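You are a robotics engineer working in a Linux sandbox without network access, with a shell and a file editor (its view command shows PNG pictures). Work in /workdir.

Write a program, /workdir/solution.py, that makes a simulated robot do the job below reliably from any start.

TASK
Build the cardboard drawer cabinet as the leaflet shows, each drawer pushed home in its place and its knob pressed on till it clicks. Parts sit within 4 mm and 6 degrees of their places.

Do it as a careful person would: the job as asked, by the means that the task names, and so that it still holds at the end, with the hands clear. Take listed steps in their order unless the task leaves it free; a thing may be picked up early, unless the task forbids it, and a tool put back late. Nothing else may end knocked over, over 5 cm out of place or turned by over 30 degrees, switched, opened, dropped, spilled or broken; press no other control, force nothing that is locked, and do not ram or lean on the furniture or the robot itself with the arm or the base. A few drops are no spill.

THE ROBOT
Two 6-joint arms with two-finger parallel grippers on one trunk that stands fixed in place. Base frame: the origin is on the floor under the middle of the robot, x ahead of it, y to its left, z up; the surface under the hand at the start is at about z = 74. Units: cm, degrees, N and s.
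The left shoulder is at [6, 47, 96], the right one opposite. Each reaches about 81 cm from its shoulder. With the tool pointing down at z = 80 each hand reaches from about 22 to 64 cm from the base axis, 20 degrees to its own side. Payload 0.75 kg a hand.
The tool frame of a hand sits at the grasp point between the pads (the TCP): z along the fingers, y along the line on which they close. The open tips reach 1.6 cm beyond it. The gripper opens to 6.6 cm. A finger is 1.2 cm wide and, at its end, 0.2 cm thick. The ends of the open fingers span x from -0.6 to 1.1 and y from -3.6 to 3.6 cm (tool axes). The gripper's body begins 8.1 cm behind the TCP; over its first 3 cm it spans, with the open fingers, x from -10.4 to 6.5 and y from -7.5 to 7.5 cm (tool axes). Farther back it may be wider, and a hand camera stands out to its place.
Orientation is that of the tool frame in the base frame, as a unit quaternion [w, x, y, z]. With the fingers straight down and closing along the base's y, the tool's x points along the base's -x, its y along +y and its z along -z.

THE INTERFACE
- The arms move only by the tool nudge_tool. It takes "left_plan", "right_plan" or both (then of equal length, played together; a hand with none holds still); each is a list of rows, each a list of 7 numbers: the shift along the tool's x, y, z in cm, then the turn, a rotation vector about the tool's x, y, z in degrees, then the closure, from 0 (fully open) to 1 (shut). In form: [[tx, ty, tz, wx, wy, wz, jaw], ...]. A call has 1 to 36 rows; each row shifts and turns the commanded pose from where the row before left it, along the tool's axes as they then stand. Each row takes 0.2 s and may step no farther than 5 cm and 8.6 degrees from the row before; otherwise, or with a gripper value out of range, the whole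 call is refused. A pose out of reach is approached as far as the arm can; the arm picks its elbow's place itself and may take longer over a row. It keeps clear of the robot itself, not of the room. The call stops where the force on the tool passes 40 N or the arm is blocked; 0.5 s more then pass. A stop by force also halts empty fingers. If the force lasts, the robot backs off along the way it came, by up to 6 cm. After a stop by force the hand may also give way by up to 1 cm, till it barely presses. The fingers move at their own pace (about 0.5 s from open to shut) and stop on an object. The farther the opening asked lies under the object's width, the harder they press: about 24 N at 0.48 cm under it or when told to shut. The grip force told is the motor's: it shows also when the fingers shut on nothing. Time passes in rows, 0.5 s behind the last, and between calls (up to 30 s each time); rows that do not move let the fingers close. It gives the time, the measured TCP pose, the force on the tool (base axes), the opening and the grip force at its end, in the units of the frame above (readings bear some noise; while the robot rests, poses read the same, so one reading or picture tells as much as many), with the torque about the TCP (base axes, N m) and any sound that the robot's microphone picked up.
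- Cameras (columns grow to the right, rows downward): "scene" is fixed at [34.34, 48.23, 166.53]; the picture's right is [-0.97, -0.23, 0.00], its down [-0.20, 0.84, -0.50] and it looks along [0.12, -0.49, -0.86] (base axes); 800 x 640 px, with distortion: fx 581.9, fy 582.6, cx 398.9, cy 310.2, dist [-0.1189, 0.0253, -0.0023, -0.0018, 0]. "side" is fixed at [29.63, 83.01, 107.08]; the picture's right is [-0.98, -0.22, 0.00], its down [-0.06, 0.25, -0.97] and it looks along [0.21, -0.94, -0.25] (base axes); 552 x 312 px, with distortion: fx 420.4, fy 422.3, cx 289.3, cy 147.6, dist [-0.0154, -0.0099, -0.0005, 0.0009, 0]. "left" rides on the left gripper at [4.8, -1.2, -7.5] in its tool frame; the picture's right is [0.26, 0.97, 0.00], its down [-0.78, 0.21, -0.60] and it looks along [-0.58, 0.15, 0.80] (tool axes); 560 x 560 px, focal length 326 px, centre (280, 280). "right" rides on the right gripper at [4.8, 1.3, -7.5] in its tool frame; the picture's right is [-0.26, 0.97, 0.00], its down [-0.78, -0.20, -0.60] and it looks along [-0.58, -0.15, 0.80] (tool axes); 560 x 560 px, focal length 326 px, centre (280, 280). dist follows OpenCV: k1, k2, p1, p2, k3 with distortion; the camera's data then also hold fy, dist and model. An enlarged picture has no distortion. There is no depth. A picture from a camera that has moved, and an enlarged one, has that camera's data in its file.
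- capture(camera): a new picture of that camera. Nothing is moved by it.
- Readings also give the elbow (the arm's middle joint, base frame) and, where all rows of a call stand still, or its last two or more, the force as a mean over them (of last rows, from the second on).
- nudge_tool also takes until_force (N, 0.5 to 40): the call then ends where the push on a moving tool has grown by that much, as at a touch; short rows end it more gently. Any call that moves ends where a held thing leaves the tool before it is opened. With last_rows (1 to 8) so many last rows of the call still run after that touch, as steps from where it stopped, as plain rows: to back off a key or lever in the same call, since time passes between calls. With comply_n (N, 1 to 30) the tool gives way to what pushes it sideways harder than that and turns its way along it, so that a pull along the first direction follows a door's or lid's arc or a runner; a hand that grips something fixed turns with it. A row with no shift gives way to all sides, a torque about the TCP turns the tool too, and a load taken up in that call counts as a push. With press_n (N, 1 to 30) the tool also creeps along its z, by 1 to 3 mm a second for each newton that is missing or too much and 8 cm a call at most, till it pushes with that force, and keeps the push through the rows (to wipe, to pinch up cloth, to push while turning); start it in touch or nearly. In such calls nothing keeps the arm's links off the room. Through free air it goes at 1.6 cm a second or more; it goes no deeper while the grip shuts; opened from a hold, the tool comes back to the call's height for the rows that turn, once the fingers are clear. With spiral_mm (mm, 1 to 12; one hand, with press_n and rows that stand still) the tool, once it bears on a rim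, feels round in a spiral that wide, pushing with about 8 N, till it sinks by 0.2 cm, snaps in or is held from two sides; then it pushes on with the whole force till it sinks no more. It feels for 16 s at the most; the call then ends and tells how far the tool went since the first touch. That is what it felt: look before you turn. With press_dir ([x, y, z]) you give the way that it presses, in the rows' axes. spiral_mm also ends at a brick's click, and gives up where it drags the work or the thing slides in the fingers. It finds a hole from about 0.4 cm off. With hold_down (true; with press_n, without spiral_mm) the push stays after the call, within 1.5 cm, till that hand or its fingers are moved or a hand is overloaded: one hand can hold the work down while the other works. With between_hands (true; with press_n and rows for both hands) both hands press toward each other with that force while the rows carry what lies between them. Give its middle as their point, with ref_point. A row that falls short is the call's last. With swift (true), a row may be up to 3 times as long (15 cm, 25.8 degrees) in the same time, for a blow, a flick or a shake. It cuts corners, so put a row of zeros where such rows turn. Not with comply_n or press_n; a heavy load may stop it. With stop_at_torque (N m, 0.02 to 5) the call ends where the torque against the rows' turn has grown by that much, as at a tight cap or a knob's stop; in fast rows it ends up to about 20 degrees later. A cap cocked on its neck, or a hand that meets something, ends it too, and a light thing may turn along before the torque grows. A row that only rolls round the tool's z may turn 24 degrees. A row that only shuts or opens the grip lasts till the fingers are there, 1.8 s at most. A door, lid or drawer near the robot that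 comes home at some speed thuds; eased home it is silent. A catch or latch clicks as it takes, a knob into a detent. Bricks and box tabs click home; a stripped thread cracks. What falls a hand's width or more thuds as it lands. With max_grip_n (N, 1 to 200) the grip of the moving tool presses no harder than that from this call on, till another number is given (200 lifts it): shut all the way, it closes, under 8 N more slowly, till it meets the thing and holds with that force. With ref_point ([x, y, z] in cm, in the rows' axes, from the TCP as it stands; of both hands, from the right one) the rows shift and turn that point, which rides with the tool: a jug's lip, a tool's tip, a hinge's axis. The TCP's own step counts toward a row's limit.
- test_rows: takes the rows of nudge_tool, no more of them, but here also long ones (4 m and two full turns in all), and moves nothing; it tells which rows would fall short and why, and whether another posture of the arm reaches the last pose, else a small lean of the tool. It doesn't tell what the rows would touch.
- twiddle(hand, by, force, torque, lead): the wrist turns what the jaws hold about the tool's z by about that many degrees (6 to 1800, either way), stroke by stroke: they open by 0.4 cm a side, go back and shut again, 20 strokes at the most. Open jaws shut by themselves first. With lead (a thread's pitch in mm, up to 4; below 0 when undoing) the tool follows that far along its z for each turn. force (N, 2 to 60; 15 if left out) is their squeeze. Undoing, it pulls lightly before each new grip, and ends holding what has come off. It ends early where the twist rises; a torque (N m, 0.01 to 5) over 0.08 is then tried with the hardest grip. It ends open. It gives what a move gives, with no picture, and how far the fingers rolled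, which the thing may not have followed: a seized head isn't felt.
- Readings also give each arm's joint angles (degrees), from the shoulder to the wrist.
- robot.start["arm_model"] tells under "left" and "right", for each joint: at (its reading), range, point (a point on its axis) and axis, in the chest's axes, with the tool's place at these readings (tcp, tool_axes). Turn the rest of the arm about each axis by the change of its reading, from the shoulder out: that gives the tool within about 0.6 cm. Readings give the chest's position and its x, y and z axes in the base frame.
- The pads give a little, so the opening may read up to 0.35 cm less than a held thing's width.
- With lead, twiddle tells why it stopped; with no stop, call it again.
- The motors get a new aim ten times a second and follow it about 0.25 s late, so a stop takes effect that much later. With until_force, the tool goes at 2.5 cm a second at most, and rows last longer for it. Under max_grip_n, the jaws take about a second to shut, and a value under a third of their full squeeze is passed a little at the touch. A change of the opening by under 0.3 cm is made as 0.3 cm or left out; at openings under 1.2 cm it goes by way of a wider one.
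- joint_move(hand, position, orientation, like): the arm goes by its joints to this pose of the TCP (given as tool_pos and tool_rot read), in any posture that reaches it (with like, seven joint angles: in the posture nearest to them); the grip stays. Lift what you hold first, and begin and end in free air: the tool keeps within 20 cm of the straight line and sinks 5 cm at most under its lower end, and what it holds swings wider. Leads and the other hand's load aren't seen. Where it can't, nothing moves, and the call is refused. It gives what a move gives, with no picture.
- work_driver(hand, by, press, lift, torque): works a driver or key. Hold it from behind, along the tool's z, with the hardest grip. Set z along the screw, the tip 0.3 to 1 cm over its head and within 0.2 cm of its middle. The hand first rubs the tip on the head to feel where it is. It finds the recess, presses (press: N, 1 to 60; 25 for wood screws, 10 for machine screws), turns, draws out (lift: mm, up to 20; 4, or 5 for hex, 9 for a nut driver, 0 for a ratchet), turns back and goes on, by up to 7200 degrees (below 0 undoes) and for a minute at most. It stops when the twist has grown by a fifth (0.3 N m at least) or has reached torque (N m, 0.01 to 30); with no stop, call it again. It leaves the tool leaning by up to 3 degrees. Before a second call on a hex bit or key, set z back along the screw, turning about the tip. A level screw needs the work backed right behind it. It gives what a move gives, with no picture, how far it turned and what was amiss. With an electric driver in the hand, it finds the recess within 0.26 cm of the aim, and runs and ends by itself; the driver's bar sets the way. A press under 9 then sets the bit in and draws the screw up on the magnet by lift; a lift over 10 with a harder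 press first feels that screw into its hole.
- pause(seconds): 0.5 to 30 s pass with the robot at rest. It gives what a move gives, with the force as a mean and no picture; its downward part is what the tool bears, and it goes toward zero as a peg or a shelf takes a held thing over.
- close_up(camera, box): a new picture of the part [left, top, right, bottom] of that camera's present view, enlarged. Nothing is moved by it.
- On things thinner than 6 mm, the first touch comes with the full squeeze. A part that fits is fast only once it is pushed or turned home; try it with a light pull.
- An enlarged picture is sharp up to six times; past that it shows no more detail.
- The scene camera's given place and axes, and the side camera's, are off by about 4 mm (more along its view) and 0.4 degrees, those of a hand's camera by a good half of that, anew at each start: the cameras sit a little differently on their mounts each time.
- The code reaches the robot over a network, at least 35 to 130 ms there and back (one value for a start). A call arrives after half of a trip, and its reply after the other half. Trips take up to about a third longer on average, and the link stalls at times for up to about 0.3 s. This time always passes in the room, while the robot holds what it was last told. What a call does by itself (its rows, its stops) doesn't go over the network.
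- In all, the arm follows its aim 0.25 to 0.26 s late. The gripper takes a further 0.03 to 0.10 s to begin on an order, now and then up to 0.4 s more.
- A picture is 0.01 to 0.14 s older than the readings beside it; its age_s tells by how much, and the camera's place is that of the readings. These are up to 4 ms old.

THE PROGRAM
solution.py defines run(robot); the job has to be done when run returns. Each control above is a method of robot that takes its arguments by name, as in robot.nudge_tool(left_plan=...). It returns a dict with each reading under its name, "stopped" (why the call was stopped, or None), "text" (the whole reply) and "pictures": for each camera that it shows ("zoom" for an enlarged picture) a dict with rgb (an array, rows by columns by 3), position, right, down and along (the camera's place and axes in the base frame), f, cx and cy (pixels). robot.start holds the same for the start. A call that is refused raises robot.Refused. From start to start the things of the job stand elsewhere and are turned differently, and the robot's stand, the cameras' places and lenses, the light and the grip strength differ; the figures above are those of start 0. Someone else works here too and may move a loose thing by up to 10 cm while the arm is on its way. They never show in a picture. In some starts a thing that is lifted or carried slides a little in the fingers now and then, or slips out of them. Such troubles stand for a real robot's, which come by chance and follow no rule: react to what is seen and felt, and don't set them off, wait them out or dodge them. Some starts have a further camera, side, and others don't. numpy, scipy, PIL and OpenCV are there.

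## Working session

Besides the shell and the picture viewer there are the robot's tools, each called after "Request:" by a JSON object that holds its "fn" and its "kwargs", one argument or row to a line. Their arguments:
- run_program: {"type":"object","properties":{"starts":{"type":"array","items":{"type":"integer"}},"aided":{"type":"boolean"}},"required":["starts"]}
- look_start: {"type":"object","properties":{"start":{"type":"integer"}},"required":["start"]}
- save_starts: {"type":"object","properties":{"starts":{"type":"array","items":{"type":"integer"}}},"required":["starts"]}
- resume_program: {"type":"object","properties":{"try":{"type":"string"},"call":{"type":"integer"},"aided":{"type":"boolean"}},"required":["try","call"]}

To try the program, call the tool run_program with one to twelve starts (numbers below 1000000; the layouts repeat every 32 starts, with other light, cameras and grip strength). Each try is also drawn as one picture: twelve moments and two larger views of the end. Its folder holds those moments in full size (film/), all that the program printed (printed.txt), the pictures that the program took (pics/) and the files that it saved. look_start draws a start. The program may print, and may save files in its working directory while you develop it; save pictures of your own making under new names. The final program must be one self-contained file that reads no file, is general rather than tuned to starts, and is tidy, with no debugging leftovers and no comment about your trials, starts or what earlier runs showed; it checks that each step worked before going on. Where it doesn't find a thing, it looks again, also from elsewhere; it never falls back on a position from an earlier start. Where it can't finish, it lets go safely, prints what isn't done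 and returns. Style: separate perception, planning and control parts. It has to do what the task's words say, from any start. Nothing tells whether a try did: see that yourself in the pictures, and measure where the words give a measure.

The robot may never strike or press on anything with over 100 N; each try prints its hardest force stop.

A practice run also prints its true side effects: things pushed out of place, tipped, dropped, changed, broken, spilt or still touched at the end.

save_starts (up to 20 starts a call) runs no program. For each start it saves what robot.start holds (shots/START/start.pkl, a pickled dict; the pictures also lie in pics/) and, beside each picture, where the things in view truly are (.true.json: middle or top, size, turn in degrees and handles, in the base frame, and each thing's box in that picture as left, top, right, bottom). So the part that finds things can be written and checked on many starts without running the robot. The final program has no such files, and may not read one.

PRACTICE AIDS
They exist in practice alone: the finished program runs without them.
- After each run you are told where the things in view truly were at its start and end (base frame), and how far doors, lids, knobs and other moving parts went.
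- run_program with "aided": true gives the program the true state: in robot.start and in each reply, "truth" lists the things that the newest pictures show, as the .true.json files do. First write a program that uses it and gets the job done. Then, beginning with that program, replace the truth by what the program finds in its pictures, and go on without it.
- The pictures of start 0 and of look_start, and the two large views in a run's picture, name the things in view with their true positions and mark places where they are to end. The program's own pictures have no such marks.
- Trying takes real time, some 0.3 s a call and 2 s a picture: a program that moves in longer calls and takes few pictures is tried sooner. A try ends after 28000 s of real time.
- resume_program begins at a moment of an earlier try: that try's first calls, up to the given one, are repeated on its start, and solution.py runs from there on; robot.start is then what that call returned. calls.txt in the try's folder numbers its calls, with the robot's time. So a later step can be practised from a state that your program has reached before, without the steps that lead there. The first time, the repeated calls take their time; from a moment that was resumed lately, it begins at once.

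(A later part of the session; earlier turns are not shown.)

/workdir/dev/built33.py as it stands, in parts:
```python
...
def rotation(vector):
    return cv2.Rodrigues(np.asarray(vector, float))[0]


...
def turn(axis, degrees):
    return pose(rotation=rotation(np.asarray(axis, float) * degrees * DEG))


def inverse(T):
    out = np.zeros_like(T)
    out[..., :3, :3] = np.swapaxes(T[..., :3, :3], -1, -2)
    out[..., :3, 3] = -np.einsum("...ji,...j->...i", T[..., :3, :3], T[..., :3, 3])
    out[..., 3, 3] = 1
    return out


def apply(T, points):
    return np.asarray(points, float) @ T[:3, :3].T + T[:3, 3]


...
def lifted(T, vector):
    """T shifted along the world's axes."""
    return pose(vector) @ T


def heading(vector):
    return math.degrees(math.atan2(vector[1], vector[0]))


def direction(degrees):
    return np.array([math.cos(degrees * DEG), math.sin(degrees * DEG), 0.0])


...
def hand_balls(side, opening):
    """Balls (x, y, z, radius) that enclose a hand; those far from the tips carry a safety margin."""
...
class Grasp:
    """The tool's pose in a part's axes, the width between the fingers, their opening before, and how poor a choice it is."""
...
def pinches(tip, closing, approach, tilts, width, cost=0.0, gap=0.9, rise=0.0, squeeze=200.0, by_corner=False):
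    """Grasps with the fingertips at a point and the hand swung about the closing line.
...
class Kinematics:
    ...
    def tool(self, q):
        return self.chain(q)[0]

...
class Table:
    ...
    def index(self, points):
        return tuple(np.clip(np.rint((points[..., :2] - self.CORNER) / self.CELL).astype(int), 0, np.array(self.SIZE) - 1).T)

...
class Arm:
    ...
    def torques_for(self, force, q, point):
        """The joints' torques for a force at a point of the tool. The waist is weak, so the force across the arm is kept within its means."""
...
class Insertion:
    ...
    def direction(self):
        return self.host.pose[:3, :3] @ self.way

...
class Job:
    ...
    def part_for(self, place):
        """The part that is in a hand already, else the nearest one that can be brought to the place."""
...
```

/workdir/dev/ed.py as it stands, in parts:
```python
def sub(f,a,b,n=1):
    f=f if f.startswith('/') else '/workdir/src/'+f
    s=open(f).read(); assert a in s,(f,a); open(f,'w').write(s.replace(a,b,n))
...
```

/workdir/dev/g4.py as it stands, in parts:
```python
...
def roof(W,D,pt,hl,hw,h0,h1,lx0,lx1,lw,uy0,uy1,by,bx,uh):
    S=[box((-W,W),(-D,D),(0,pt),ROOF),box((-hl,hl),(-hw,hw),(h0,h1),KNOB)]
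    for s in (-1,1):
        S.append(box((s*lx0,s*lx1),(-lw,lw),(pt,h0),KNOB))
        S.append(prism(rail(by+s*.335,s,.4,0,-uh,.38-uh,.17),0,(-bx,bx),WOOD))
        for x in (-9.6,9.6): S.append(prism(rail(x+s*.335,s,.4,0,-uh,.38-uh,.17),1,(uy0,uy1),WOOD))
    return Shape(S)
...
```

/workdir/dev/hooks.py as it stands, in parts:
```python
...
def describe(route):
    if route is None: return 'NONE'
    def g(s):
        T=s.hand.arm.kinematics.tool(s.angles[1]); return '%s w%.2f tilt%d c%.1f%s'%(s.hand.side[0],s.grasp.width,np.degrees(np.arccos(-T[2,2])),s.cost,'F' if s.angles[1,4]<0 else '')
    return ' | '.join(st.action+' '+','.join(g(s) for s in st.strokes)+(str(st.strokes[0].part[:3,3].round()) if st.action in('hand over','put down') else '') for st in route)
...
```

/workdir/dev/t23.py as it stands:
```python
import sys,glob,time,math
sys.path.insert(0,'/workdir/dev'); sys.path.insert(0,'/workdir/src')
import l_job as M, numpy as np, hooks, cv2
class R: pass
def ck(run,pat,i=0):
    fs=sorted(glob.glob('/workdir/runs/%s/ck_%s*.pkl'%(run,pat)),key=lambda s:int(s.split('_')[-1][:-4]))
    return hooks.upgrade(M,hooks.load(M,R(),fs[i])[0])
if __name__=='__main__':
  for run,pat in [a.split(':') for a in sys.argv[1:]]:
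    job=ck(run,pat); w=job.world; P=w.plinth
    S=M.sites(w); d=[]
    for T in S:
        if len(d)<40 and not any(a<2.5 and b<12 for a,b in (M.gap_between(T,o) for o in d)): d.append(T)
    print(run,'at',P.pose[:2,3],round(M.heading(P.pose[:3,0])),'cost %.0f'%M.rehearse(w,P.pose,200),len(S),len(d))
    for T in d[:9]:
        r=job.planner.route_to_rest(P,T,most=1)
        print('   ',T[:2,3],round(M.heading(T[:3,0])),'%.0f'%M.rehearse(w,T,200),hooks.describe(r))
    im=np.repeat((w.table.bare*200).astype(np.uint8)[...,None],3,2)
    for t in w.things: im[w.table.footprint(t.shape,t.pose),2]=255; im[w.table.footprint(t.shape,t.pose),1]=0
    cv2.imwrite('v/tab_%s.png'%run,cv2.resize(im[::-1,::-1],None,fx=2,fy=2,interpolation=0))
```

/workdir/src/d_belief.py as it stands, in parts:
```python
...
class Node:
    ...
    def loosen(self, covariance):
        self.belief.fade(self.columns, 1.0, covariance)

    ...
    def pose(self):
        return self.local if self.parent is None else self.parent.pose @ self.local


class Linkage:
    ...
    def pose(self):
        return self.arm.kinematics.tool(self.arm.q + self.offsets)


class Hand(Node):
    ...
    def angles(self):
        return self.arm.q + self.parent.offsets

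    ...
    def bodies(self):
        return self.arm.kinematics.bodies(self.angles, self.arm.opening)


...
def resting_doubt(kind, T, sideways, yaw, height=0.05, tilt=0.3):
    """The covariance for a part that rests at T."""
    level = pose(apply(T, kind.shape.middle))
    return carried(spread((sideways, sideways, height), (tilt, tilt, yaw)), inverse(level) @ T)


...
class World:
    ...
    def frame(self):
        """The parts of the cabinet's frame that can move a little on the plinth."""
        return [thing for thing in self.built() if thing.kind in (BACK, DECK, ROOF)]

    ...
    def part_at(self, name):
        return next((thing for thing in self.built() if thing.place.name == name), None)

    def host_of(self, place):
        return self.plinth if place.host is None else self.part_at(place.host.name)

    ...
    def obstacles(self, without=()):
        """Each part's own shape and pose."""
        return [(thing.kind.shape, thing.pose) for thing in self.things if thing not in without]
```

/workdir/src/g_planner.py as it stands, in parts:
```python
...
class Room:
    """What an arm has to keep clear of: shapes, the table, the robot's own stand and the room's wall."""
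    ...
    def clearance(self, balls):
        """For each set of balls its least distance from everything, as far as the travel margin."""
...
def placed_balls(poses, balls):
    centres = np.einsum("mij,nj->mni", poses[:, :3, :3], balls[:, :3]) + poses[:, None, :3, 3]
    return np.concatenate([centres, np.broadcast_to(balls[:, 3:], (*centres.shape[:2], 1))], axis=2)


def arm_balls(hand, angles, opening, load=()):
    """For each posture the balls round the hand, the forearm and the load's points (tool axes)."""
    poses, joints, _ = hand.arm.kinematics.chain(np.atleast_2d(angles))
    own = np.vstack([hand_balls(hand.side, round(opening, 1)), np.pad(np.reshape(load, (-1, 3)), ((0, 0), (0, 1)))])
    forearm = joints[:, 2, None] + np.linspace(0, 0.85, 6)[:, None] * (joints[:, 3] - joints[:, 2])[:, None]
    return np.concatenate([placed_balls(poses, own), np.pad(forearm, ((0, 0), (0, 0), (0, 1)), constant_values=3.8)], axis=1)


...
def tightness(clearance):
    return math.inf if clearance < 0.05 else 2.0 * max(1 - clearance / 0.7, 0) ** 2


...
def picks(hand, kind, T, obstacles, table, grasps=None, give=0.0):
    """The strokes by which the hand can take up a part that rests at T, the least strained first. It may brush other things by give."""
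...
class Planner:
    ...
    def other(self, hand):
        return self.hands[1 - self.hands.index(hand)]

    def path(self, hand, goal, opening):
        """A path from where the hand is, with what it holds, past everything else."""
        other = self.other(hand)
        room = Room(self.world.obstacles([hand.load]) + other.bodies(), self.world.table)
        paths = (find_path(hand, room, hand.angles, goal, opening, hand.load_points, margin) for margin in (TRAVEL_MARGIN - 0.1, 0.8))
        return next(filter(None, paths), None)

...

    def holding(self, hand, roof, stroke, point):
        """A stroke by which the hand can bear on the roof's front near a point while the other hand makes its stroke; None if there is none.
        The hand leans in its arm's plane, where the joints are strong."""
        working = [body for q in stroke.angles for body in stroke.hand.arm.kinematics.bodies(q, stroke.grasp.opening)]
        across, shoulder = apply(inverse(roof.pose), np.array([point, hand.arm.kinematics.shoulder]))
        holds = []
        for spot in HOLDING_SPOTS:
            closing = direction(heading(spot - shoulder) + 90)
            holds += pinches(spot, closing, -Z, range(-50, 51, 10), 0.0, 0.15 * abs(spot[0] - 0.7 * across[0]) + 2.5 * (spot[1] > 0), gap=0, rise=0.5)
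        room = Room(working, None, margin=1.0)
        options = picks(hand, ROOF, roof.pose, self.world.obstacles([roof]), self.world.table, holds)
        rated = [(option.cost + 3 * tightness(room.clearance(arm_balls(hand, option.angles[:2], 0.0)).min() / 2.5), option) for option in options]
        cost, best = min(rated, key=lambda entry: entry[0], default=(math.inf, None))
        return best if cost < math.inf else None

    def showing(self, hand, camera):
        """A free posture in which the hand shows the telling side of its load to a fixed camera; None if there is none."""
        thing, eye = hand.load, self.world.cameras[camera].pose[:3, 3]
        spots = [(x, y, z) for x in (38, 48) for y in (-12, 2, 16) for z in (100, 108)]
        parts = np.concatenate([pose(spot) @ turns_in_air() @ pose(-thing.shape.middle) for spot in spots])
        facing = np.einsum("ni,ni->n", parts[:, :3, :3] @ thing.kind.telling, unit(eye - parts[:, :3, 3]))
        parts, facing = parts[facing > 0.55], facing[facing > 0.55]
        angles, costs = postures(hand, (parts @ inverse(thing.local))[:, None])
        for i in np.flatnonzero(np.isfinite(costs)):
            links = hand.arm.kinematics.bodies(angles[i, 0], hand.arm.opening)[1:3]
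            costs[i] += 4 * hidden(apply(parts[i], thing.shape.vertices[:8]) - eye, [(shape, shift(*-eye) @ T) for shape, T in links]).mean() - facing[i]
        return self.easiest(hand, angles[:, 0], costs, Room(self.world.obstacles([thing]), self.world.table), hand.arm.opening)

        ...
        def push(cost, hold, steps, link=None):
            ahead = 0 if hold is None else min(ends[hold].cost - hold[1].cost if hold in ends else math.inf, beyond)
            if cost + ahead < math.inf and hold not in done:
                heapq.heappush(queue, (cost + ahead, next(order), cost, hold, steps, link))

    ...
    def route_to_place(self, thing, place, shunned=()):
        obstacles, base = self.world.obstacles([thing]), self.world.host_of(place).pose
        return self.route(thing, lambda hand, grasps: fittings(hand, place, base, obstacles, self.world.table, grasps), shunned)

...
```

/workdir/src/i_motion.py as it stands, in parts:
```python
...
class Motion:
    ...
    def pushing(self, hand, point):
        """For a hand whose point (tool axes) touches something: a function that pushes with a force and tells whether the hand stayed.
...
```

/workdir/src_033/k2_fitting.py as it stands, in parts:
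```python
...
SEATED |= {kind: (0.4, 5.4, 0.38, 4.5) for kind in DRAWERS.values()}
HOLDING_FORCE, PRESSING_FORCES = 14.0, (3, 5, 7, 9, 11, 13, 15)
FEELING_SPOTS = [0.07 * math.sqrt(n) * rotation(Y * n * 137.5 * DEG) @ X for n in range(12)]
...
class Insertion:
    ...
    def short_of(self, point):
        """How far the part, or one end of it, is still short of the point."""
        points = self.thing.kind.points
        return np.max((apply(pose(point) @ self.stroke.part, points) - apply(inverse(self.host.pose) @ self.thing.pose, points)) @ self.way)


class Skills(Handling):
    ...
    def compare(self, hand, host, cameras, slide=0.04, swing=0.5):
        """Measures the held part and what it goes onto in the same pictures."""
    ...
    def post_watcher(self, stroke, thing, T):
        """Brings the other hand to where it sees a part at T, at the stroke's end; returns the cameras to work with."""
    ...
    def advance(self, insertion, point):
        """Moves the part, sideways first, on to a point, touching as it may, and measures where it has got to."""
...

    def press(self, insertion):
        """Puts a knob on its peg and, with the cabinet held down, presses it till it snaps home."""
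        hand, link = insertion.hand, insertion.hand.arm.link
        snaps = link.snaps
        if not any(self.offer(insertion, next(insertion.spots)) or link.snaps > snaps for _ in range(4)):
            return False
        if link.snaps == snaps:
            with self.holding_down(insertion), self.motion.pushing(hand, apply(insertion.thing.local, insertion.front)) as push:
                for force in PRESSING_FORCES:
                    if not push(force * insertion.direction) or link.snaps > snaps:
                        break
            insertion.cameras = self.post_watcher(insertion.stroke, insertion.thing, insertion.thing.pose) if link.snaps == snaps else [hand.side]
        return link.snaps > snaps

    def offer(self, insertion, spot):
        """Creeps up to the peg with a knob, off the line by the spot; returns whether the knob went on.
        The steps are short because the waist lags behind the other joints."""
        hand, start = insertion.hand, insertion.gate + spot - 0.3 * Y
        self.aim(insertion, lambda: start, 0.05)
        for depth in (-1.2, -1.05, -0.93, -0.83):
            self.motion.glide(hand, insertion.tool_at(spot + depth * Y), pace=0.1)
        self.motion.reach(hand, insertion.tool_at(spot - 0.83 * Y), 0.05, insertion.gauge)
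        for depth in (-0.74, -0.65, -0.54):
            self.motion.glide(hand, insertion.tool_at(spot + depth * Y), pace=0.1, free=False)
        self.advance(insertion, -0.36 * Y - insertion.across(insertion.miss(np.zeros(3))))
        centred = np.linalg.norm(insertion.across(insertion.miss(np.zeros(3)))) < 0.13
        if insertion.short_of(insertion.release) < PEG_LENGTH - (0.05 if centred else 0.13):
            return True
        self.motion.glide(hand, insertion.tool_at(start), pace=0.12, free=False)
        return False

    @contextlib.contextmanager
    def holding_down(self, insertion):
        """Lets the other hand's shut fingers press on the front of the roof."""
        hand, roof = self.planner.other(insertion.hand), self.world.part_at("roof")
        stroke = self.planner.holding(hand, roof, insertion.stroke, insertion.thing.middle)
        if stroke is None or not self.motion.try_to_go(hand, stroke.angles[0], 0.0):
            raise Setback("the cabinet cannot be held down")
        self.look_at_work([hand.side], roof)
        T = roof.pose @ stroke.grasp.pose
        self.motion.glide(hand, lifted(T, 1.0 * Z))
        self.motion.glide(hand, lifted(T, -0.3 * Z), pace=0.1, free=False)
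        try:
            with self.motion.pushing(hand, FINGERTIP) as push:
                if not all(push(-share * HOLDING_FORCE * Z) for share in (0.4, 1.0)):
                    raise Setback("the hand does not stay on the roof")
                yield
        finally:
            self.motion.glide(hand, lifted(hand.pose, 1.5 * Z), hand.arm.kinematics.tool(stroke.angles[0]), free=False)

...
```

```bash
cd /workdir/dev; cat > t41.py <<'E'
from t23 import *
import re, g_planner
from dataclasses import replace
cases=[('034_start9','green',0),('034_start13','white',0),('034_start26','green',0),('032_start2','white',0),('032_start7','green',0),('032_start30','white',0)]
for run,col,i in cases:
    job=ck(run,col+'_knob',i); w=job.world; pl=job.planner
    place=next(p for p in M.LEAFLET if p.name==col+' knob'); thing=job.part_for(place)
    route=pl.route_to_place(thing,place); stroke=route[-1].strokes[0]
    print(run,col,hooks.describe(route),'plinth',w.plinth.pose[:2,3].round(),round(M.heading(w.plinth.pose[:3,0])))
    hand=pl.other(stroke.hand); roof=w.part_at('roof')
    working=[b for q in stroke.angles for b in stroke.hand.arm.kinematics.bodies(q,stroke.grasp.opening)]
    room=M.Room(working,None,margin=1.0); room1=M.Room(stroke.hand.arm.kinematics.bodies(stroke.angles[3],1.7),None,margin=0.0)
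    shoulder=M.apply(M.inverse(roof.pose),hand.arm.kinematics.shoulder)
    out=[]
    for spot in M.HOLDING_SPOTS:
        if spot[0]<-4: continue
        closing=M.direction(M.heading(spot-shoulder)+90)
        holds=M.pinches(spot,closing,-M.Z,range(-50,51,10),0.0,0,gap=0,rise=0.5)
        opts=list(M.picks(hand,M.ROOF,roof.pose,w.obstacles([roof]),w.table,holds))
        r=[(o.cost+3*M.tightness(room.clearance(M.arm_balls(hand,o.angles[:2],0.0)).min()/2.5),o.cost,room.clearance(M.arm_balls(hand,o.angles[:2],0.0)).min()+1,room1.clearance(M.arm_balls(hand,o.angles[:2],0.0)).min()) for o in opts]
        b=min(r,default=None); 
        if b is not None and b[0]==np.inf: b=max(r,key=lambda x:x[3])
        out.append('(%.0f,%.0f) '%tuple(spot[:2])+('-' if b is None else '%.1f/%.1f/%.1f/%.1f'%b))
    print('   '+'  '.join(out))
E
OMP_NUM_THREADS=1 python t41.py
```

```text
034_start9 green pick r w1.72 tilt44 c0.8F | fit r w1.72 tilt45 c1.0 plinth [50. -2.] -90
   (-3,-4) 0.2/0.2/2.6/2.0  (-3,3) -  (0,-4) 0.9/0.1/2.1/2.0  (0,3) -  (3,-4) inf/0.3/0.7/2.0  (3,3) -  (6,-4) inf/1.0/0.6/1.1  (6,3) -  (9,-4) inf/0.5/-0.9/0.3  (9,3) 3.0/0.9/1.7/1.7
034_start13 white pick r w1.72 tilt14 c0.1 | fit r w1.72 tilt76 c0.6 plinth [49. -3.] -97
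   (-3,-4) 5.6/0.7/1.2/1.2  (-3,3) -  (0,-4) inf/0.1/-0.5/-0.5  (0,3) -  (3,-4) inf/0.4/-1.5/-1.5  (3,3) -  (6,-4) inf/0.4/0.5/0.5  (6,3) inf/1.2/0.9/0.9  (9,-4) inf/0.4/-1.3/-1.3  (9,3) inf/0.8/0.3/0.3
034_start26 green pick r w1.72 tilt27 c0.3 | fit r w1.72 tilt60 c1.1F plinth [48. -5.] -90
   (-3,-4) 0.2/0.2/3.0/2.0  (-3,3) -  (0,-4) 2.1/1.6/2.2/2.0  (0,3) -  (3,-4) inf/0.3/0.2/0.2  (3,3) -  (6,-4) inf/0.4/-1.2/-1.2  (6,3) -  (9,-4) inf/1.2/-1.2/-1.2  (9,3) -
032_start2 white pick r w1.72 tilt15 c0.1 | fit r w1.72 tilt77 c0.6F plinth [48. -2.] -91
   (-3,-4) 0.2/0.2/3.0/2.0  (-3,3) 0.7/0.7/3.0/2.0  (0,-4) 0.2/0.1/2.5/2.0  (0,3) -  (3,-4) 3.1/0.3/1.6/1.6  (3,3) -  (6,-4) 2.8/0.4/1.6/2.0  (6,3) 0.8/0.8/3.0/2.0  (9,-4) 5.2/0.5/1.2/1.2  (9,3) 1.1/0.8/2.4/2.0
032_start7 green pick r w1.72 tilt31 c0.3 | fit r w1.72 tilt62 c1.2F plinth [48. -6.] -90
   (-3,-4) 0.2/0.2/3.0/2.0  (-3,3) -  (0,-4) 2.0/1.5/2.2/2.0  (0,3) -  (3,-4) inf/0.8/0.8/0.8  (3,3) -  (6,-4) inf/0.5/-0.6/-0.6  (6,3) -  (9,-4) inf/0.7/-2.2/-2.2  (9,3) -
032_start30 white pick r w1.72 tilt14 c0.1 | fit r w1.72 tilt76 c0.6 plinth [48. -3.] -100
   (-3,-4) inf/0.5/0.9/0.9  (-3,3) -  (0,-4) inf/0.1/-0.8/-0.8  (0,3) -  (3,-4) inf/1.0/0.2/0.2  (3,3) -  (6,-4) inf/0.3/0.3/0.3  (6,3) inf/0.8/0.7/0.7  (9,-4) inf/1.4/-0.3/-0.3  (9,3) inf/0.7/0.0/0.0
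```

```bash
cd /workdir; python - <<'E'
import sys; sys.path.insert(0,'dev')
from ed import *
s=open('src/g_planner.py').read()
a=s.index('    def holding(self'); b=s.index('    def showing(self')
s=s[:a]+'''    def holding(self, hand, roof, point):
        """A stroke by which the hand can bear on the roof, as near as may be to the line in which the other hand presses at a point;
        None if there is none. The hand leans in its arm's plane, where the joints are strong."""
        line, shoulder = apply(inverse(roof.pose), np.array([point, hand.arm.kinematics.shoulder]))
        holds = []
        for spot, tilt, roll in itertools.product(HOLDING_SPOTS, range(-50, 51, 10), range(0, 360, 30)):
            across = direction(heading(spot - shoulder) + 90)
            T = frame(spot, rotation(across * tilt * DEG) @ -Z, across) @ turn(Z, roll) @ pose(-FINGERTIP)
            holds.append(Grasp(lifted(T, 0.5 * abs(T[2, 0]) * Z), 0.0, 0.0, (tilt / 60) ** 2 + 0.05 * (spot[0] - line[0]) ** 2 + 2.5 * (spot[1] > 0)))
        room = Room(self.other(hand).bodies(), None, margin=0.7)
        clearances = room.clearance(placed_balls(roof.pose @ np.array([hold.pose for hold in holds]), hand_balls(hand.side, 0.0)))
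        holds = [replace(hold, cost=hold.cost + 3 * tightness(clearance / 2.5)) for hold, clearance in zip(holds, clearances)]
        options = picks(hand, ROOF, roof.pose, self.world.obstacles([roof]), self.world.table, holds)
        return next((option for option in options if room.clearance(arm_balls(hand, option.angles[:2], 0.0)).min() > 0.3), None)

'''+s[b:]
open('src/g_planner.py','w').write(s)
s=open('src/k2_fitting.py').read()
a=s.index('    def press(self'); b=s.index('    def offer(self')
s=s[:a]+'''    def press(self, insertion):
        """Puts a knob on its peg and, with the cabinet held down ever more firmly, presses it till it snaps home."""
        hand, knob, link = insertion.hand, insertion.thing, insertion.hand.arm.link
        snaps = link.snaps
        if not any(self.offer(insertion, next(insertion.spots)) or link.snaps > snaps for _ in range(4)):
            return False
        for firmness in HOLDING_FORCES:
            if link.snaps > snaps or insertion.short_of(insertion.release) > PEG_LENGTH - 0.05:
                break
            with self.holding_down(insertion, firmness), self.motion.pushing(hand, apply(knob.local, insertion.front)) as push:
                for force in PRESSING_FORCES:
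                    if not push(force * insertion.direction) or link.snaps > snaps:
                        break
            insertion.cameras = [hand.side]
            if link.snaps == snaps:
                self.follow_cabinet(insertion)
        return link.snaps > snaps

    def follow_cabinet(self, insertion):
        """Sets a knob square on its peg again after the cabinet may have given way."""
        world, knob = self.world, insertion.thing
        world.plinth.loosen(resting_doubt(PLINTH, world.plinth.pose, 0.5, 3, 0, 0))
        insertion.cameras = self.post_watcher(insertion.stroke, knob, knob.pose)
        self.compare(insertion.hand, insertion.host, insertion.cameras + self.eyes.fixed, 0.12, 2.0)
        self.advance(insertion, insertion.release - max(insertion.short_of(insertion.release), 0.1) * insertion.way)

'''+s[b:]
open('src/k2_fitting.py','w').write(s)
sub('k2_fitting.py','''    def holding_down(self, insertion):
        """Lets the other hand's shut fingers press on the front of the roof."""''','''    def holding_down(self, insertion, force):
        """Lets the other hand's shut fingers press on the roof."""''')
sub('k2_fitting.py','self.planner.holding(hand, roof, insertion.stroke, insertion.thing.middle)','self.planner.holding(hand, roof, insertion.thing.middle)')
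sub('k2_fitting.py','push(-share * HOLDING_FORCE * Z)','push(-share * force * Z)')
sub('k2_fitting.py','HOLDING_FORCE, PRESSING_FORCES = 14.0, (3, 5, 7, 9, 11, 13, 15)','HOLDING_FORCES, PRESSING_FORCES = (16, 22, 25), (3, 5, 7, 9, 11, 13, 15)')
E
cd dev; cat > t42.py <<'E'
from t23 import *
cases=[('034_start9','green',0),('034_start13','white',0),('034_start26','green',0),('032_start2','white',0),('032_start7','green',0),('032_start30','white',0),('034_start21','blue',0),('034_start21','red',0),('034_start21','yellow',0),('034_start18','white',0),('034_start23','green',0)]
for run,col,i in cases:
    job=ck(run,col+'_knob',i); w=job.world; pl=job.planner
    place=next(p for p in M.LEAFLET if p.name==col+' knob'); thing=job.part_for(place)
    route=pl.route_to_place(thing,place); stroke=route[-1].strokes[0]
    stroke.hand.arm.q=stroke.angles[3]-stroke.hand.parent.offsets; stroke.hand.arm.opening=1.65
    hand=pl.other(stroke.hand); roof=w.part_at('roof'); t=time.time()
    pt=(w.host_of(place).pose@place.pose)[:3,3]
    o=pl.holding(hand,roof,pt); t=time.time()-t
    T=hand.arm.kinematics.tool(o.angles[1])
    print(run,col,'line',M.apply(M.inverse(roof.pose),pt)[0].round(1),'spot',M.apply(o.grasp.pose,M.FINGERTIP).round(1),'tilt %.0f cost %.1f'%(np.degrees(np.arccos(-T[2,2])),o.cost),'q',(o.angles[1]/M.DEG).round(),'clear %.1f'%M.Room(stroke.hand.bodies(),None).clearance(M.arm_balls(hand,o.angles[:2],0.0)).min(),'%.1fs'%t,'path',pl.path(hand,o.angles[0],0.0) is not None, 'lead',(hand.arm.torques_for(-22*M.Z,o.angles[1],M.FINGERTIP)/M.STIFFNESS/M.DEG).round(1))
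E
OMP_NUM_THREADS=1 python t42.py
```

```text
034_start9 green line 4.5 spot [ 3.2 -3.6  0.8] tilt 31 cost 0.4 q [-52.  47.  53.  -0.  50.  30.] clear 2.0 0.2s path True lead [-0.   3.1  2.5 -0.   1.2 -0.1]
034_start13 white line 6.6 spot [ 0.  -3.6  0.6] tilt 20 cost 4.7 q [-51.  47.  51.   0.  63. -90.] clear 1.4 0.3s path True lead [-0.   3.   2.3  0.1  0.9  0.1]
034_start26 green line 4.5 spot [ 0.  -3.6  0.8] tilt 31 cost 1.3 q [-53.  43.  59.   0.  47. -30.] clear 2.0 0.2s path True lead [0.  3.1 2.5 0.  1.2 0.1]
032_start2 white line 6.4 spot [ 6.4 -3.6  0.8] tilt 30 cost 0.6 q [-55.  52.  42.   0.  55.  -0.] clear 2.0 0.2s path True lead [-0.   3.2  2.6 -0.1  1.2 -0. ]
032_start7 green line 4.6 spot [ 0.  -3.6  0.8] tilt 30 cost 1.3 q [-54.  46.  54.   0.  50. -30.] clear 2.0 0.2s path True lead [0.  3.1 2.5 0.1 1.2 0.1]
032_start30 white line 6.6 spot [-3.2 -3.6  0.6] tilt 10 cost 5.2 q [-49.  50.  42.   0.  77. -90.] clear 2.0 0.3s path True lead [0.  2.9 2.1 0.1 0.4 0.1]
034_start21 blue line -4.8 spot [-6.4 -3.6  0.8] tilt 20 cost 0.2 q [-49.  43.  56.   0.  60.  -0.] clear 2.0 0.2s path True lead [-0.   2.9  2.3 -0.1  0.8 -0. ]
034_start21 red line -6.4 spot [-8.8 -3.6  0.7] tilt 10 cost 0.5 q [-47.  49.  45.   0.  76.  30.] clear 2.0 0.2s path False lead [ 0.   2.9  2.1 -0.1  0.4 -0. ]
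034_start21 yellow line -0.1 spot [-3.2 -3.6  0.8] tilt 20 cost 0.9 q [-51.  50.  43.   0.  66.  -0.] clear 2.0 0.2s path True lead [ 0.   3.   2.3 -0.1  0.8 -0. ]
034_start18 white line 6.3 spot [ 6.4 -3.6  0.8] tilt 30 cost 0.8 q [-53.  53.  41.   0.  56.  -0.] clear 2.0 0.2s path True lead [ 0.   3.2  2.6 -0.   1.2 -0. ]
034_start23 green line 4.9 spot [ 0.  -3.6  0.6] tilt 20 cost 1.4 q [-54.  50.  45.   0.  66. -90.] clear 2.0 0.2s path True lead [0.  3.  2.3 0.1 0.8 0.1]
```

```bash
cd /workdir; python - <<'E'
import sys; sys.path.insert(0,'dev')
from ed import *
sub('g_planner.py','''The hand leans in its arm's plane, where the joints are strong."""''','''The hand leans mostly in its arm's plane, where the joints are strong."""''')
sub('g_planner.py','''        for spot, tilt, roll in itertools.product(HOLDING_SPOTS, range(-50, 51, 10), range(0, 360, 30)):
            across = direction(heading(spot - shoulder) + 90)
            T = frame(spot, rotation(across * tilt * DEG) @ -Z, across) @ turn(Z, roll) @ pose(-FINGERTIP)
            holds.append(Grasp(lifted(T, 0.5 * abs(T[2, 0]) * Z), 0.0, 0.0, (tilt / 60) ** 2 + 0.05 * (spot[0] - line[0]) ** 2 + 2.5 * (spot[1] > 0)))
''','''        for spot, tilt, lean, roll in itertools.product(HOLDING_SPOTS, range(-45, 46, 15), (-14, 0, 14), range(0, 360, 30)):
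            across = direction(heading(spot - shoulder) + 90)
            T = frame(spot, rotation(across * tilt * DEG) @ -Z, across) @ turn(X, lean) @ turn(Z, roll) @ pose(-FINGERTIP)
            cost = (tilt / 60) ** 2 + abs(lean) / 14 + 0.05 * (spot[0] - line[0]) ** 2 + 2.5 * (spot[1] > 0)
            holds.append(Grasp(lifted(T, 0.5 * abs(T[2, 0]) * Z), 0.0, 0.0, cost))
''')
sub('g_planner.py','''        return next((option for option in options if room.clearance(arm_balls(hand, option.angles[:2], 0.0)).min() > 0.3), None)
''','''        options = (option for option in options if room.clearance(arm_balls(hand, option.angles[:2], 0.0)).min() > 0.3)
        return next((option for option in itertools.islice(options, 4) if self.path(hand, option.angles[0], 0.0)), None)
''')
E
cd dev; sed -i 's/^    o=pl.holding/    hand.arm.q=pl.parking(hand)-hand.parent.offsets; o=pl.holding/' t42.py; OMP_NUM_THREADS=1 python t42.py
```

```text
034_start9 green line 4.5 spot [ 3.2 -3.6  0.8] tilt 31 cost 0.4 q [-52.  47.  53.  -0.  50.  30.] clear 2.0 0.5s path True lead [-0.   3.1  2.5 -0.   1.2 -0.1]
034_start13 white line 6.6 spot [ 0.  -3.6  0.6] tilt 15 cost 3.4 q [-51.  53.  38.   0.  74. -90.] clear 1.9 0.6s path True lead [-0.   3.   2.2  0.1  0.7  0.1]
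034_start26 green line 4.5 spot [ 0.  -3.6  0.8] tilt 31 cost 1.3 q [-53.  43.  59.   0.  47. -30.] clear 2.0 0.6s path True lead [0.  3.1 2.5 0.  1.2 0.1]
032_start2 white line 6.4 spot [ 6.4 -3.6  0.8] tilt 30 cost 0.6 q [-55.  52.  42.   0.  55.  -0.] clear 2.0 0.5s path True lead [-0.   3.2  2.6 -0.1  1.2 -0. ]
032_start7 green line 4.6 spot [ 0.  -3.6  0.8] tilt 30 cost 1.3 q [-54.  46.  54.   0.  50. -30.] clear 2.0 0.5s path True lead [0.  3.1 2.5 0.1 1.2 0.1]
032_start30 white line 6.6 spot [ 0.  -3.6  0.8] tilt 20 cost 3.8 q [ -46.   52.   40.  -16.   75. -110.] clear 2.0 0.5s path True lead [0.  3.  2.2 2.5 0.6 0. ]
034_start21 blue line -4.8 spot [-6.4 -3.6  0.7] tilt 15 cost 0.2 q [-49.  48.  45.   0.  71.  -0.] clear 2.0 0.5s path True lead [-0.   2.9  2.2 -0.1  0.6 -0. ]
034_start21 red line -6.4 spot [-8.8 -3.6  0.7] tilt 15 cost 0.5 q [-47.  43.  55.   0.  66.  30.] clear 2.0 0.5s path True lead [-0.   2.9  2.2 -0.1  0.6 -0.1]
034_start21 yellow line -0.1 spot [ 0.  -3.6  0.8] tilt 30 cost 1.0 q [-53.  48.  51.   0.  51.  -0.] clear 1.8 0.6s path True lead [ 0.   3.2  2.5 -0.1  1.2 -0. ]
034_start18 white line 6.3 spot [ 6.4 -3.6  0.8] tilt 30 cost 0.8 q [-53.  53.  41.   0.  56.  -0.] clear 2.0 0.5s path True lead [ 0.   3.2  2.6 -0.   1.2 -0. ]
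034_start23 green line 4.9 spot [ 0.  -3.6  0.8] tilt 30 cost 1.5 q [-55.  42.  62.   0.  46. -30.] clear 2.0 0.5s path True lead [-0.   3.   2.5  0.1  1.2  0.1]
```

```bash
cd /workdir; awk '/does not go in as it is held t=1694/{f=1} f' runs/034_start9/log.txt | grep -v "^   #.*\(plinth\|back\|deck\|roof\|drawer\)" | grep -v "BELIEF\|TRUTH\|clear_way\|surprise\|advance" | cut -c1-210 | sed 's/ real=[0-9]*//' | head -110
```

```text
!! SETBACK the knob does not go in as it is held t=1694 call=1263
== green knob t=1694 call=1263
 set_aside right t=1694 call=1263
 put_down knob  t=1694 call=1263
   #569 right knob(held) s0.58 n210 c0.88 ok [0.02 0.02 0.06] [-0.2 -0.2  0.1]
   #570 scene knob(held) s0.66 n69 c0.90 ok [-0.15 -0.21 -0.03] [-0.4  0.6  0.3]
   #571 side knob(held) s0.00 n0 c0.00 -- [0. 0. 0.] [0. 0. 0.]
    settle 0.72 -> 0.21 in 3
   #572 right knob s0.11 n210 c0.24 NO [-0.21  0.22 -0.05] [ 0.1 -0.1  0.3]
   #573 scene knob s0.01 n87 c0.02 NO [0.1  0.39 0.01] [-0. -0. -0.]
   #572 right knob s0.40 n183 c0.81 ok [-2.13 -0.15 -0.15] [-11.3   3.   -0.3]
   #573 scene knob s0.19 n93 c0.60 NO [-0.11  0.01 -0.01] [-0.   0.6  0. ]
   #572 right knob s0.41 n184 c0.81 ok [-0.24 -0.07 -0.31] [-0.1  0.3  0.7]
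   #573 scene knob s0.09 n88 c0.49 NO [-1.49 -0.1  -0.09] [0.4 0.7 1.9]
   #572 right knob s0.40 n183 c0.81 ok [-2.13 -0.15 -0.15] [-11.3   3.   -0.3]
   #573 scene knob s0.19 n93 c0.60 NO [-0.11  0.01 -0.01] [-0.   0.6  0. ]
 push_home green drawer t=1718 call=1277
  post_watcher  green drawer  t=1726 call=1278
    watcher ['left', 'right'] [ 34.   6. 101.]
    settle 0.35 -> 0.19 in 2
    settle 0.19 -> 0.15 in 3
  inspect green drawer green drawer   t=1751 call=1303
    built at [ 4.85 -5.11  4.66]
  route pick r w1.72 tilt29 c0.6 | fit r w1.72 tilt64 c0.7F 0.3s
  route pick r w1.72 tilt29 c0.6 | fit r w1.72 tilt64 c0.7F 0.3s
 pick knob  t=1751 call=1307
   #590 right knob s0.13 n50 c0.10 NO [-0.3   0.32  0.04] [0.  0.  0.4]
   #590 right knob s0.20 n52 c0.72 NO [-2.26  0.18 -0.35] [1.  1.6 4.8]
!! SETBACK the knob does not lie as it seemed to t=1767 call=1311
== green knob t=1767 call=1311
 visit  t=1767 call=1311
   #591 right knob s0.16 n34 c0.06 NO [-0.26  0.23  0.02] [ 0.   0.1 -0.1]
   #591 right knob s0.54 n35 c0.78 ok [-2.06 -0.09  0.31] [ 3.7 -1.4  3.6]
  route pick r w1.72 tilt42 c1.1 | fit r w1.72 tilt52 c1.1F 0.3s
  route pick r w1.72 tilt42 c1.1 | fit r w1.72 tilt52 c1.1F 0.3s
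 pick knob  t=1769 call=1313
   #592 right knob s0.54 n61 c0.76 ok [-0.08  0.37 -0.13] [-5.6 -2.4  1.9]
    settle 0.15 -> 0.15 in 0
   #593 right knob s0.39 n61 c0.81 ok [0.11 0.2  0.29] [-1.3 -1.5  1.8]
   #593 right knob s0.45 n61 c0.81 ok [0.11 0.15 0.3 ] [-6.2 -2.3  1.6]
    settle 0.26 -> 0.39 in 6
  close_on right knob  t=1783 call=1324
    shut 1.65 of 1.72 off [ 0.09 -0.    0.19]
   #594 right knob(held) s0.25 n188 c0.82 NO [0.22 0.13 0.55] [-0.6  0.3 -0.2]
   #594 right knob(held) s0.29 n197 c0.81 NO [0.27 0.14 0.46] [  5.3 -11.5  -0.8]
   #595 right knob(held) s0.25 n187 c0.82 NO [0.21 0.12 0.52] [-0.6  0.2 -0.3]
   #596 scene knob(held) s0.24 n75 c0.71 NO [-0.26  0.12  0.1 ] [ 1.1  0.  -0. ]
   #597 side knob(held) s0.00 n0 c0.00 -- [-0.  0.  0.] [0. 0. 0.]
   #595 right knob(held) s0.31 n193 c0.82 ok [0.25 0.13 0.41] [  5.6 -11.9  -0.9]
   #596 scene knob(held) s0.14 n78 c0.79 NO [-0.11  0.2   0.18] [ 0.1  0.3 -0.2]
   #595 right knob(held) s0.32 n193 c0.82 ok [0.08 0.07 0.17] [ 0.  -0.1  0. ]
   #596 scene knob(held) s0.17 n92 c0.77 NO [-0.37 -0.08  0.88] [-5.   2.8  0.4]
   #595 right knob(held) s0.31 n193 c0.82 ok [0.25 0.13 0.41] [  5.6 -11.9  -0.9]
   #596 scene knob(held) s0.14 n78 c0.79 NO [-0.11  0.2   0.18] [ 0.1  0.3 -0.2]
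   #595 right knob(held) s0.25 n159 c0.85 NO [-0.16 -0.17  0.18] [ 0.7 -1.   0.1]
   #596 scene knob(held) s0.14 n80 c0.78 NO [-0.22  0.15  0.54] [ 0.7 -2.  -0. ]
   #597 side knob(held) s0.00 n0 c0.00 -- [-0.  0.  0.] [0. 0. 0.]
   #596 scene knob(held) s0.19 n89 c0.78 NO [-0.62 -0.27  0.75] [ 4.5 -9.8  0.2]
   #595 right knob(held) s0.16 n164 c0.82 NO [-0.26 -0.18  0.3 ] [-3.   3.4  2.9]
   #596 scene knob(held) s0.19 n89 c0.78 NO [-0.62 -0.27  0.75] [ 4.5 -9.8  0.2]
   #595 right knob(held) s0.16 n164 c0.82 NO [-0.26 -0.18  0.3 ] [-3.   3.4  2.9]
   #596 scene knob(held) s0.19 n89 c0.78 NO [-0.62 -0.27  0.75] [ 4.5 -9.8  0.2]
   #595 right knob(held) s0.16 n164 c0.82 NO [-0.26 -0.18  0.3 ] [-3.   3.4  2.9]
   #595 right knob(held) s0.25 n181 c0.87 NO [-0.23 -0.23 -0.43] [ 0.2 -0.1 -0. ]
   #596 scene knob(held) s0.35 n67 c0.81 ok [-0.12  0.18  0.33] [ 1.4 -0.3  0.9]
   #597 side knob(held) s0.00 n0 c0.00 -- [ 0.  0. -0.] [0. 0. 0.]
   #595 right knob(held) s0.47 n188 c0.86 ok [-0.04 -0.15 -0.21] [  1.8 -14.1  -0.5]
   #596 scene knob(held) s0.53 n67 c0.82 ok [-0.17  0.1   0.14] [ 0.   0.  -0.6]
   #595 right knob(held) s0.47 n202 c0.85 ok [-0.24 -0.18 -0.21] [ 0.1 -0.3 -0.3]
   #596 scene knob(held) s0.54 n67 c0.83 ok [-0.18 -0.05  0.64] [ 7.7 -4.3  2.3]
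   #595 right knob(held) s0.25 n197 c0.82 NO [ 0.18  0.02 -0.54] [-0.4  0.2 -0.3]
   #596 scene knob(held) s0.54 n67 c0.83 ok [-0.04 -0.08  0.21] [-0.1  0.5  0.5]
  route hand over r w1.72 tilt34 c0.2,l w1.22 tilt90 c0.2F[36. -5. 93.] | hand over l w1.22 tilt90 c0.3F,r w1.72 tilt61 c0.3[35. -5. 93.] | fit r w1.72 tilt64 c0.7F 25.6s
 hand_over knob   t=1786 call=1330
   #598 right knob(held) s0.20 n218 c0.82 NO [ 0.17  0.03 -0.18] [ 0.2 -1.2  0.3]
   #599 scene knob(held) s0.27 n69 c0.46 NO [0.48 0.22 0.22] [-1.5  1.6 -0.4]
   #598 right knob(held) s0.32 n179 c0.84 ok [-0.08 -0.22 -0.41] [ 3.8 -8.1 -1.4]
   #599 scene knob(held) s0.16 n67 c0.47 NO [0.32 0.28 0.33] [-0.   0.2  0.2]
   #598 right knob(held) s0.32 n180 c0.84 ok [-0.28 -0.23 -0.25] [-0.2 -0.4 -0.7]
   #599 scene knob(held) s0.19 n87 c0.51 NO [0.36 0.23 0.24] [  9.1 -17.5   0.5]
   #598 right knob(held) s0.32 n179 c0.84 ok [-0.08 -0.22 -0.41] [ 3.8 -8.1 -1.4]
   #599 scene knob(held) s0.16 n67 c0.47 NO [0.32 0.28 0.33] [-0.   0.2  0.2]
   #600 right knob(held) s0.24 n212 c0.83 NO [ 0.26  0.01 -0.11] [-0.9 -0.5 -0. ]
   #601 scene knob(held) s0.17 n62 c0.48 NO [0.49 0.29 0.24] [-0.2 -0.2 -0.2]
   #602 side knob(held) s0.00 n0 c0.00 -- [0. 0. 0.] [0. 0. 0.]
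   #600 right knob(held) s0.36 n182 c0.85 ok [-0.06 -0.22 -0.39] [ 2.  -9.3  0.7]
   #601 scene knob(held) s0.18 n68 c0.45 NO [0.31 0.25 0.35] [-0.5  0.2  0.4]
   #600 right knob(held) s0.37 n185 c0.85 ok [-0.35 -0.25 -0.3 ] [-0.1 -0.2  0.4]
   #601 scene knob(held) s0.28 n63 c0.47 NO [0.47 0.27 0.23] [-2.3  5.8 -0.5]
   #600 right knob(held) s0.36 n182 c0.85 ok [-0.06 -0.22 -0.39] [ 2.  -9.3  0.7]
   #601 scene knob(held) s0.18 n68 c0.45 NO [0.31 0.25 0.35] [-0.5  0.2  0.4]
   #600 right knob(held) s0.25 n186 c0.81 NO [ 0.19 -0.03  0.16] [ 0.6 -0.8 -0.2]
   #601 scene knob(held) s0.18 n88 c0.46 NO [-0.1  -0.22  0.45] [-0.6 -0.2 -0.1]
   #602 side knob(held) s0.00 n0 c0.00 -- [0. 0. 0.] [0. 0. 0.]
   #600 right knob(held) s0.25 n195 c0.81 NO [ 0.2  -0.02  0.1 ] [ 4.1 -6.6  0.5]
   #601 scene knob(held) s0.21 n90 c0.50 NO [-0.07 -0.04  0.52] [-7.6  7.8 -0.7]
   #600 right knob(held) s0.25 n195 c0.81 NO [ 0.2  -0.02  0.1 ] [ 4.1 -6.6  0.5]
   #601 scene knob(held) s0.21 n90 c0.50 NO [-0.07 -0.04  0.52] [-7.6  7.8 -0.7]
   #600 right knob(held) s0.25 n195 c0.81 NO [ 0.2  -0.02  0.1 ] [ 4.1 -6.6  0.5]
   #601 scene knob(held) s0.21 n90 c0.50 NO [-0.07 -0.04  0.52] [-7.6  7.8 -0.7]
   #600 right knob(held) s0.28 n217 c0.84 NO [ 0.03 -0.08 -0.25] [-1.6 -1.2 -0. ]
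   #601 scene knob(held) s0.12 n94 c0.48 NO [ 0.19  0.18 -0.19] [0.6 0.  0.2]
   #602 side knob(held) s0.00 n0 c0.00 -- [0. 0. 0.] [0. 0. 0.]
   #601 scene knob(held) s0.18 n60 c0.44 NO [ 0.57  0.28 -0.14] [-2.3  1.3 -0.5]
   #600 right knob(held) s0.36 n198 c0.85 ok [-0.1  -0.16 -0.32] [-5.7  0.3  0.6]
   #601 scene knob(held) s0.24 n68 c0.41 NO [0.49 0.28 0.29] [-0.1  0.2  0.4]
   #600 right knob(held) s0.36 n198 c0.85 ok [-0.1  -0.16 -0.32] [-5.7  0.3  0.6]
   #601 scene knob(held) s0.24 n68 c0.41 NO [0.49 0.28 0.29] [-0.1  0.2  0.4]
   #600 right knob(held) s0.39 n195 c0.85 ok [-0.22 -0.14 -0.1 ] [-0.3 -0.5  0.6]
   #600 right knob(held) s0.21 n188 c0.80 NO [-0.18 -0.13  0.6 ] [-0.5  1.6  0.6]
```

```bash
cd /workdir; awk '/SETBACK the deck has slipped/{f=1} f' runs/034_start24/log.txt | grep -v "^   #.*\(plinth\|back\|wall\|roof\|drawer\|knob\)" | grep -v "BELIEF\|clear_way\|surprise\|advance" | cut -c1-230 | sed 's/ real=[0-9]*//' | head -44;  awk '/SETBACK the deck has slipped/{f=1} f' runs/034_start25/log.txt | grep -v "^   #.*\(plinth\|back\|wall\|roof\|drawer\|knob\)" | grep -v "BELIEF\|clear_way\|surprise\|advance" | cut -c1-230 | sed 's/ real=[0-9]*//' | head -24
```

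```text
!! SETBACK the deck has slipped out of the right hand t=317 call=222
  TRUTH plinth [48.6, -5.8, 75.7] -95.0 wall[ 9.6 -0.4  4.8] y0 t180; wall[-0.1 -0.5  4.8] y0 t0; wall[-9.6 -0.4  4.8] y0 t0; back[0.  4.5 7.9] y0 t0
== deck t=317 call=222
 hunt deck t=317 call=222
 visit  t=326 call=228
 visit  t=337 call=230
 visit  t=342 call=232
 visit  t=348 call=234
 visit  t=355 call=236
 visit  t=362 call=238
 visit  t=367 call=240
  found deck [45.9 -4.1 86.8] margin 10
  route pick r w1.49 tilt15 c0.1 | fit r w1.49 tilt14 c0.1 0.1s
 pick deck  t=372 call=242
   #116 right deck s0.20 n486 c0.52 NO [-0.55 -0.44 -0.36] [0.3 0.3 0. ]
   #116 right deck s0.22 n479 c0.63 NO [-1.66 -0.26 -0.76] [-0.7  5.  -0.4]
!! SETBACK the deck does not lie as it seemed to t=380 call=245
  TRUTH plinth [48.6, -5.8, 75.7] -95.0 wall[ 9.3 -0.4  4.8] y0 t174; wall[-0.3 -0.5  4.8] y0 t6; wall[-9.6 -0.4  4.8] y0 t0; back[0.  4.5 7.9] y0 t0; deck[-2.1 -2.3  8.1] y2 t0
== deck t=380 call=245
 visit  t=380 call=245
   #117 right deck s0.15 n485 c0.69 NO [-1.11 -0.14 -0.09] [ 0.2 -0.5  0.9]
   #117 right deck s0.26 n485 c0.80 NO [-1.11 -1.27 -0.85] [4.7 3.  2.5]
 hunt deck t=382 call=247
  found deck [45.9 -4.  86.9] margin 9
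   #119 scene deck wide s0.36 n489 c0.85 ok [-0.16  0.07 -0.27] [ 0.1 -0.1  0.4]
   #120 scene deck wide s0.37 n490 c0.86 ok [ 0.1  -0.01 -0.07] [-0.2  0.2 -0.3]
   #121 scene deck wide s0.44 n481 c0.87 ok [ 0.04 -0.05 -0.04] [ 0.1  0.5 -0.1]
  route pick r w1.49 tilt3 c0.2 | fit r w1.49 tilt0 c0.2 0.1s
 pick deck  t=389 call=253
   #122 right deck s0.20 n492 c0.54 NO [-0.11  0.29 -0.15] [ 0.3  0.3 -0.7]
   #122 right deck s0.20 n490 c0.65 NO [-2.38  0.28  0.94] [-0.3 -4.  -1. ]
!! SETBACK the deck does not lie as it seemed to t=405 call=256
  TRUTH plinth [48.6, -5.8, 75.7] -95.0 wall[ 9.3 -0.4  4.8] y0 t174; wall[-0.3 -0.5  4.8] y0 t6; wall[-9.6 -0.4  4.8] y0 t0; back[0.  4.5 7.9] y0 t0; deck[-2.1 -2.3  8.1] y2 t0
== deck t=405 call=256
 visit  t=405 call=256
   #123 right deck s0.21 n489 c0.73 NO [ 0.23  0.27 -0.21] [ 0.2 -0.1 -0.1]
   #123 right deck s0.33 n482 c0.75 ok [ 1.06  2.28 -0.95] [  1.9 -11.1  -3.6]
 hunt deck t=406 call=258
  found deck [45.9 -4.  86.9] margin 13
   #125 scene deck wide s0.37 n495 c0.86 ok [-0.1   0.03 -0.3 ] [-0.2 -0.1 -0.3]
   #126 scene deck wide s0.39 n490 c0.86 ok [ 0.13  0.   -0.1 ] [0.1 0.2 0.2]
   #127 scene deck wide s0.43 n481 c0.87 ok [ 0.04 -0.01 -0.04] [0.3 0.5 0.6]
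  route pick r w1.49 tilt15 c0.3 | fit r w1.49 tilt14 c0.3 0.1s
 pick deck  t=413 call=263
!! SETBACK the deck has slipped out of the right hand t=381 call=251
  TRUTH plinth [47.5, -5.0, 75.7] -91.0 wall[ 9.5 -0.4  4.8] y1 t180; wall[-0.1 -0.5  4.8] y0 t0; wall[-9.6 -0.6  4.8] y1 t0; back[-0.1  4.5  7.9] y0 t0
== deck t=381 call=251
 hunt deck t=381 call=251
  found deck [44.  -3.7 86.4] margin 5
   #125 scene deck wide s0.48 n485 c0.90 ok [-0.4  -0.17 -0.56] [ 0.   0.  -0.1]
  route pick r w1.49 tilt2 c0.0 | fit r w1.49 tilt0 c0.0 0.1s
 pick deck  t=395 call=254
   #126 right deck s0.10 n472 c0.63 NO [ 0.54  0.28 -0.05] [ 0.1 -0.4 -0.3]
   #126 right deck s0.22 n481 c0.66 NO [ 1.31  1.49 -0.51] [3.7 3.2 0.9]
!! SETBACK the deck does not lie as it seemed to t=402 call=257
  TRUTH plinth [47.5, -5.0, 75.7] -91.0 wall[ 9.6 -0.4  4.8] y0 t179; wall[-0.3 -0.5  4.8] y0 t6; wall[-9.9 -0.7  4.8] y0 t6; back[-0.2  4.5  7.9] y0 t0; deck[ 1.4 -2.   8.2] y-8 t4
== deck t=402 call=257
 visit  t=402 call=257
   #127 right deck s0.13 n490 c0.66 NO [0.11 0.05 0.02] [-0.2 -0.1  0.1]
   #127 right deck s0.30 n495 c0.75 NO [ 3.02  0.94 -1.39] [0.8 5.2 5.2]
 hunt deck t=404 call=259
  found deck [44.  -3.7 86.4] margin 3
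   #128 scene deck wide s0.48 n485 c0.90 ok [-0.44 -0.19 -0.51] [0.3 0.1 0. ]
  route pick r w1.49 tilt17 c0.1 | fit r w1.49 tilt15 c0.1 0.1s
 pick deck  t=408 call=261
   #129 right deck s0.11 n478 c0.67 NO [-0.1   0.02 -0.03] [-0.   0.1 -0.1]
   #129 right deck s0.29 n483 c0.78 NO [-2.93  1.61 -1.34] [-1.4 -2.2 -2.2]
!! SETBACK the deck does not lie as it seemed to t=416 call=264
```

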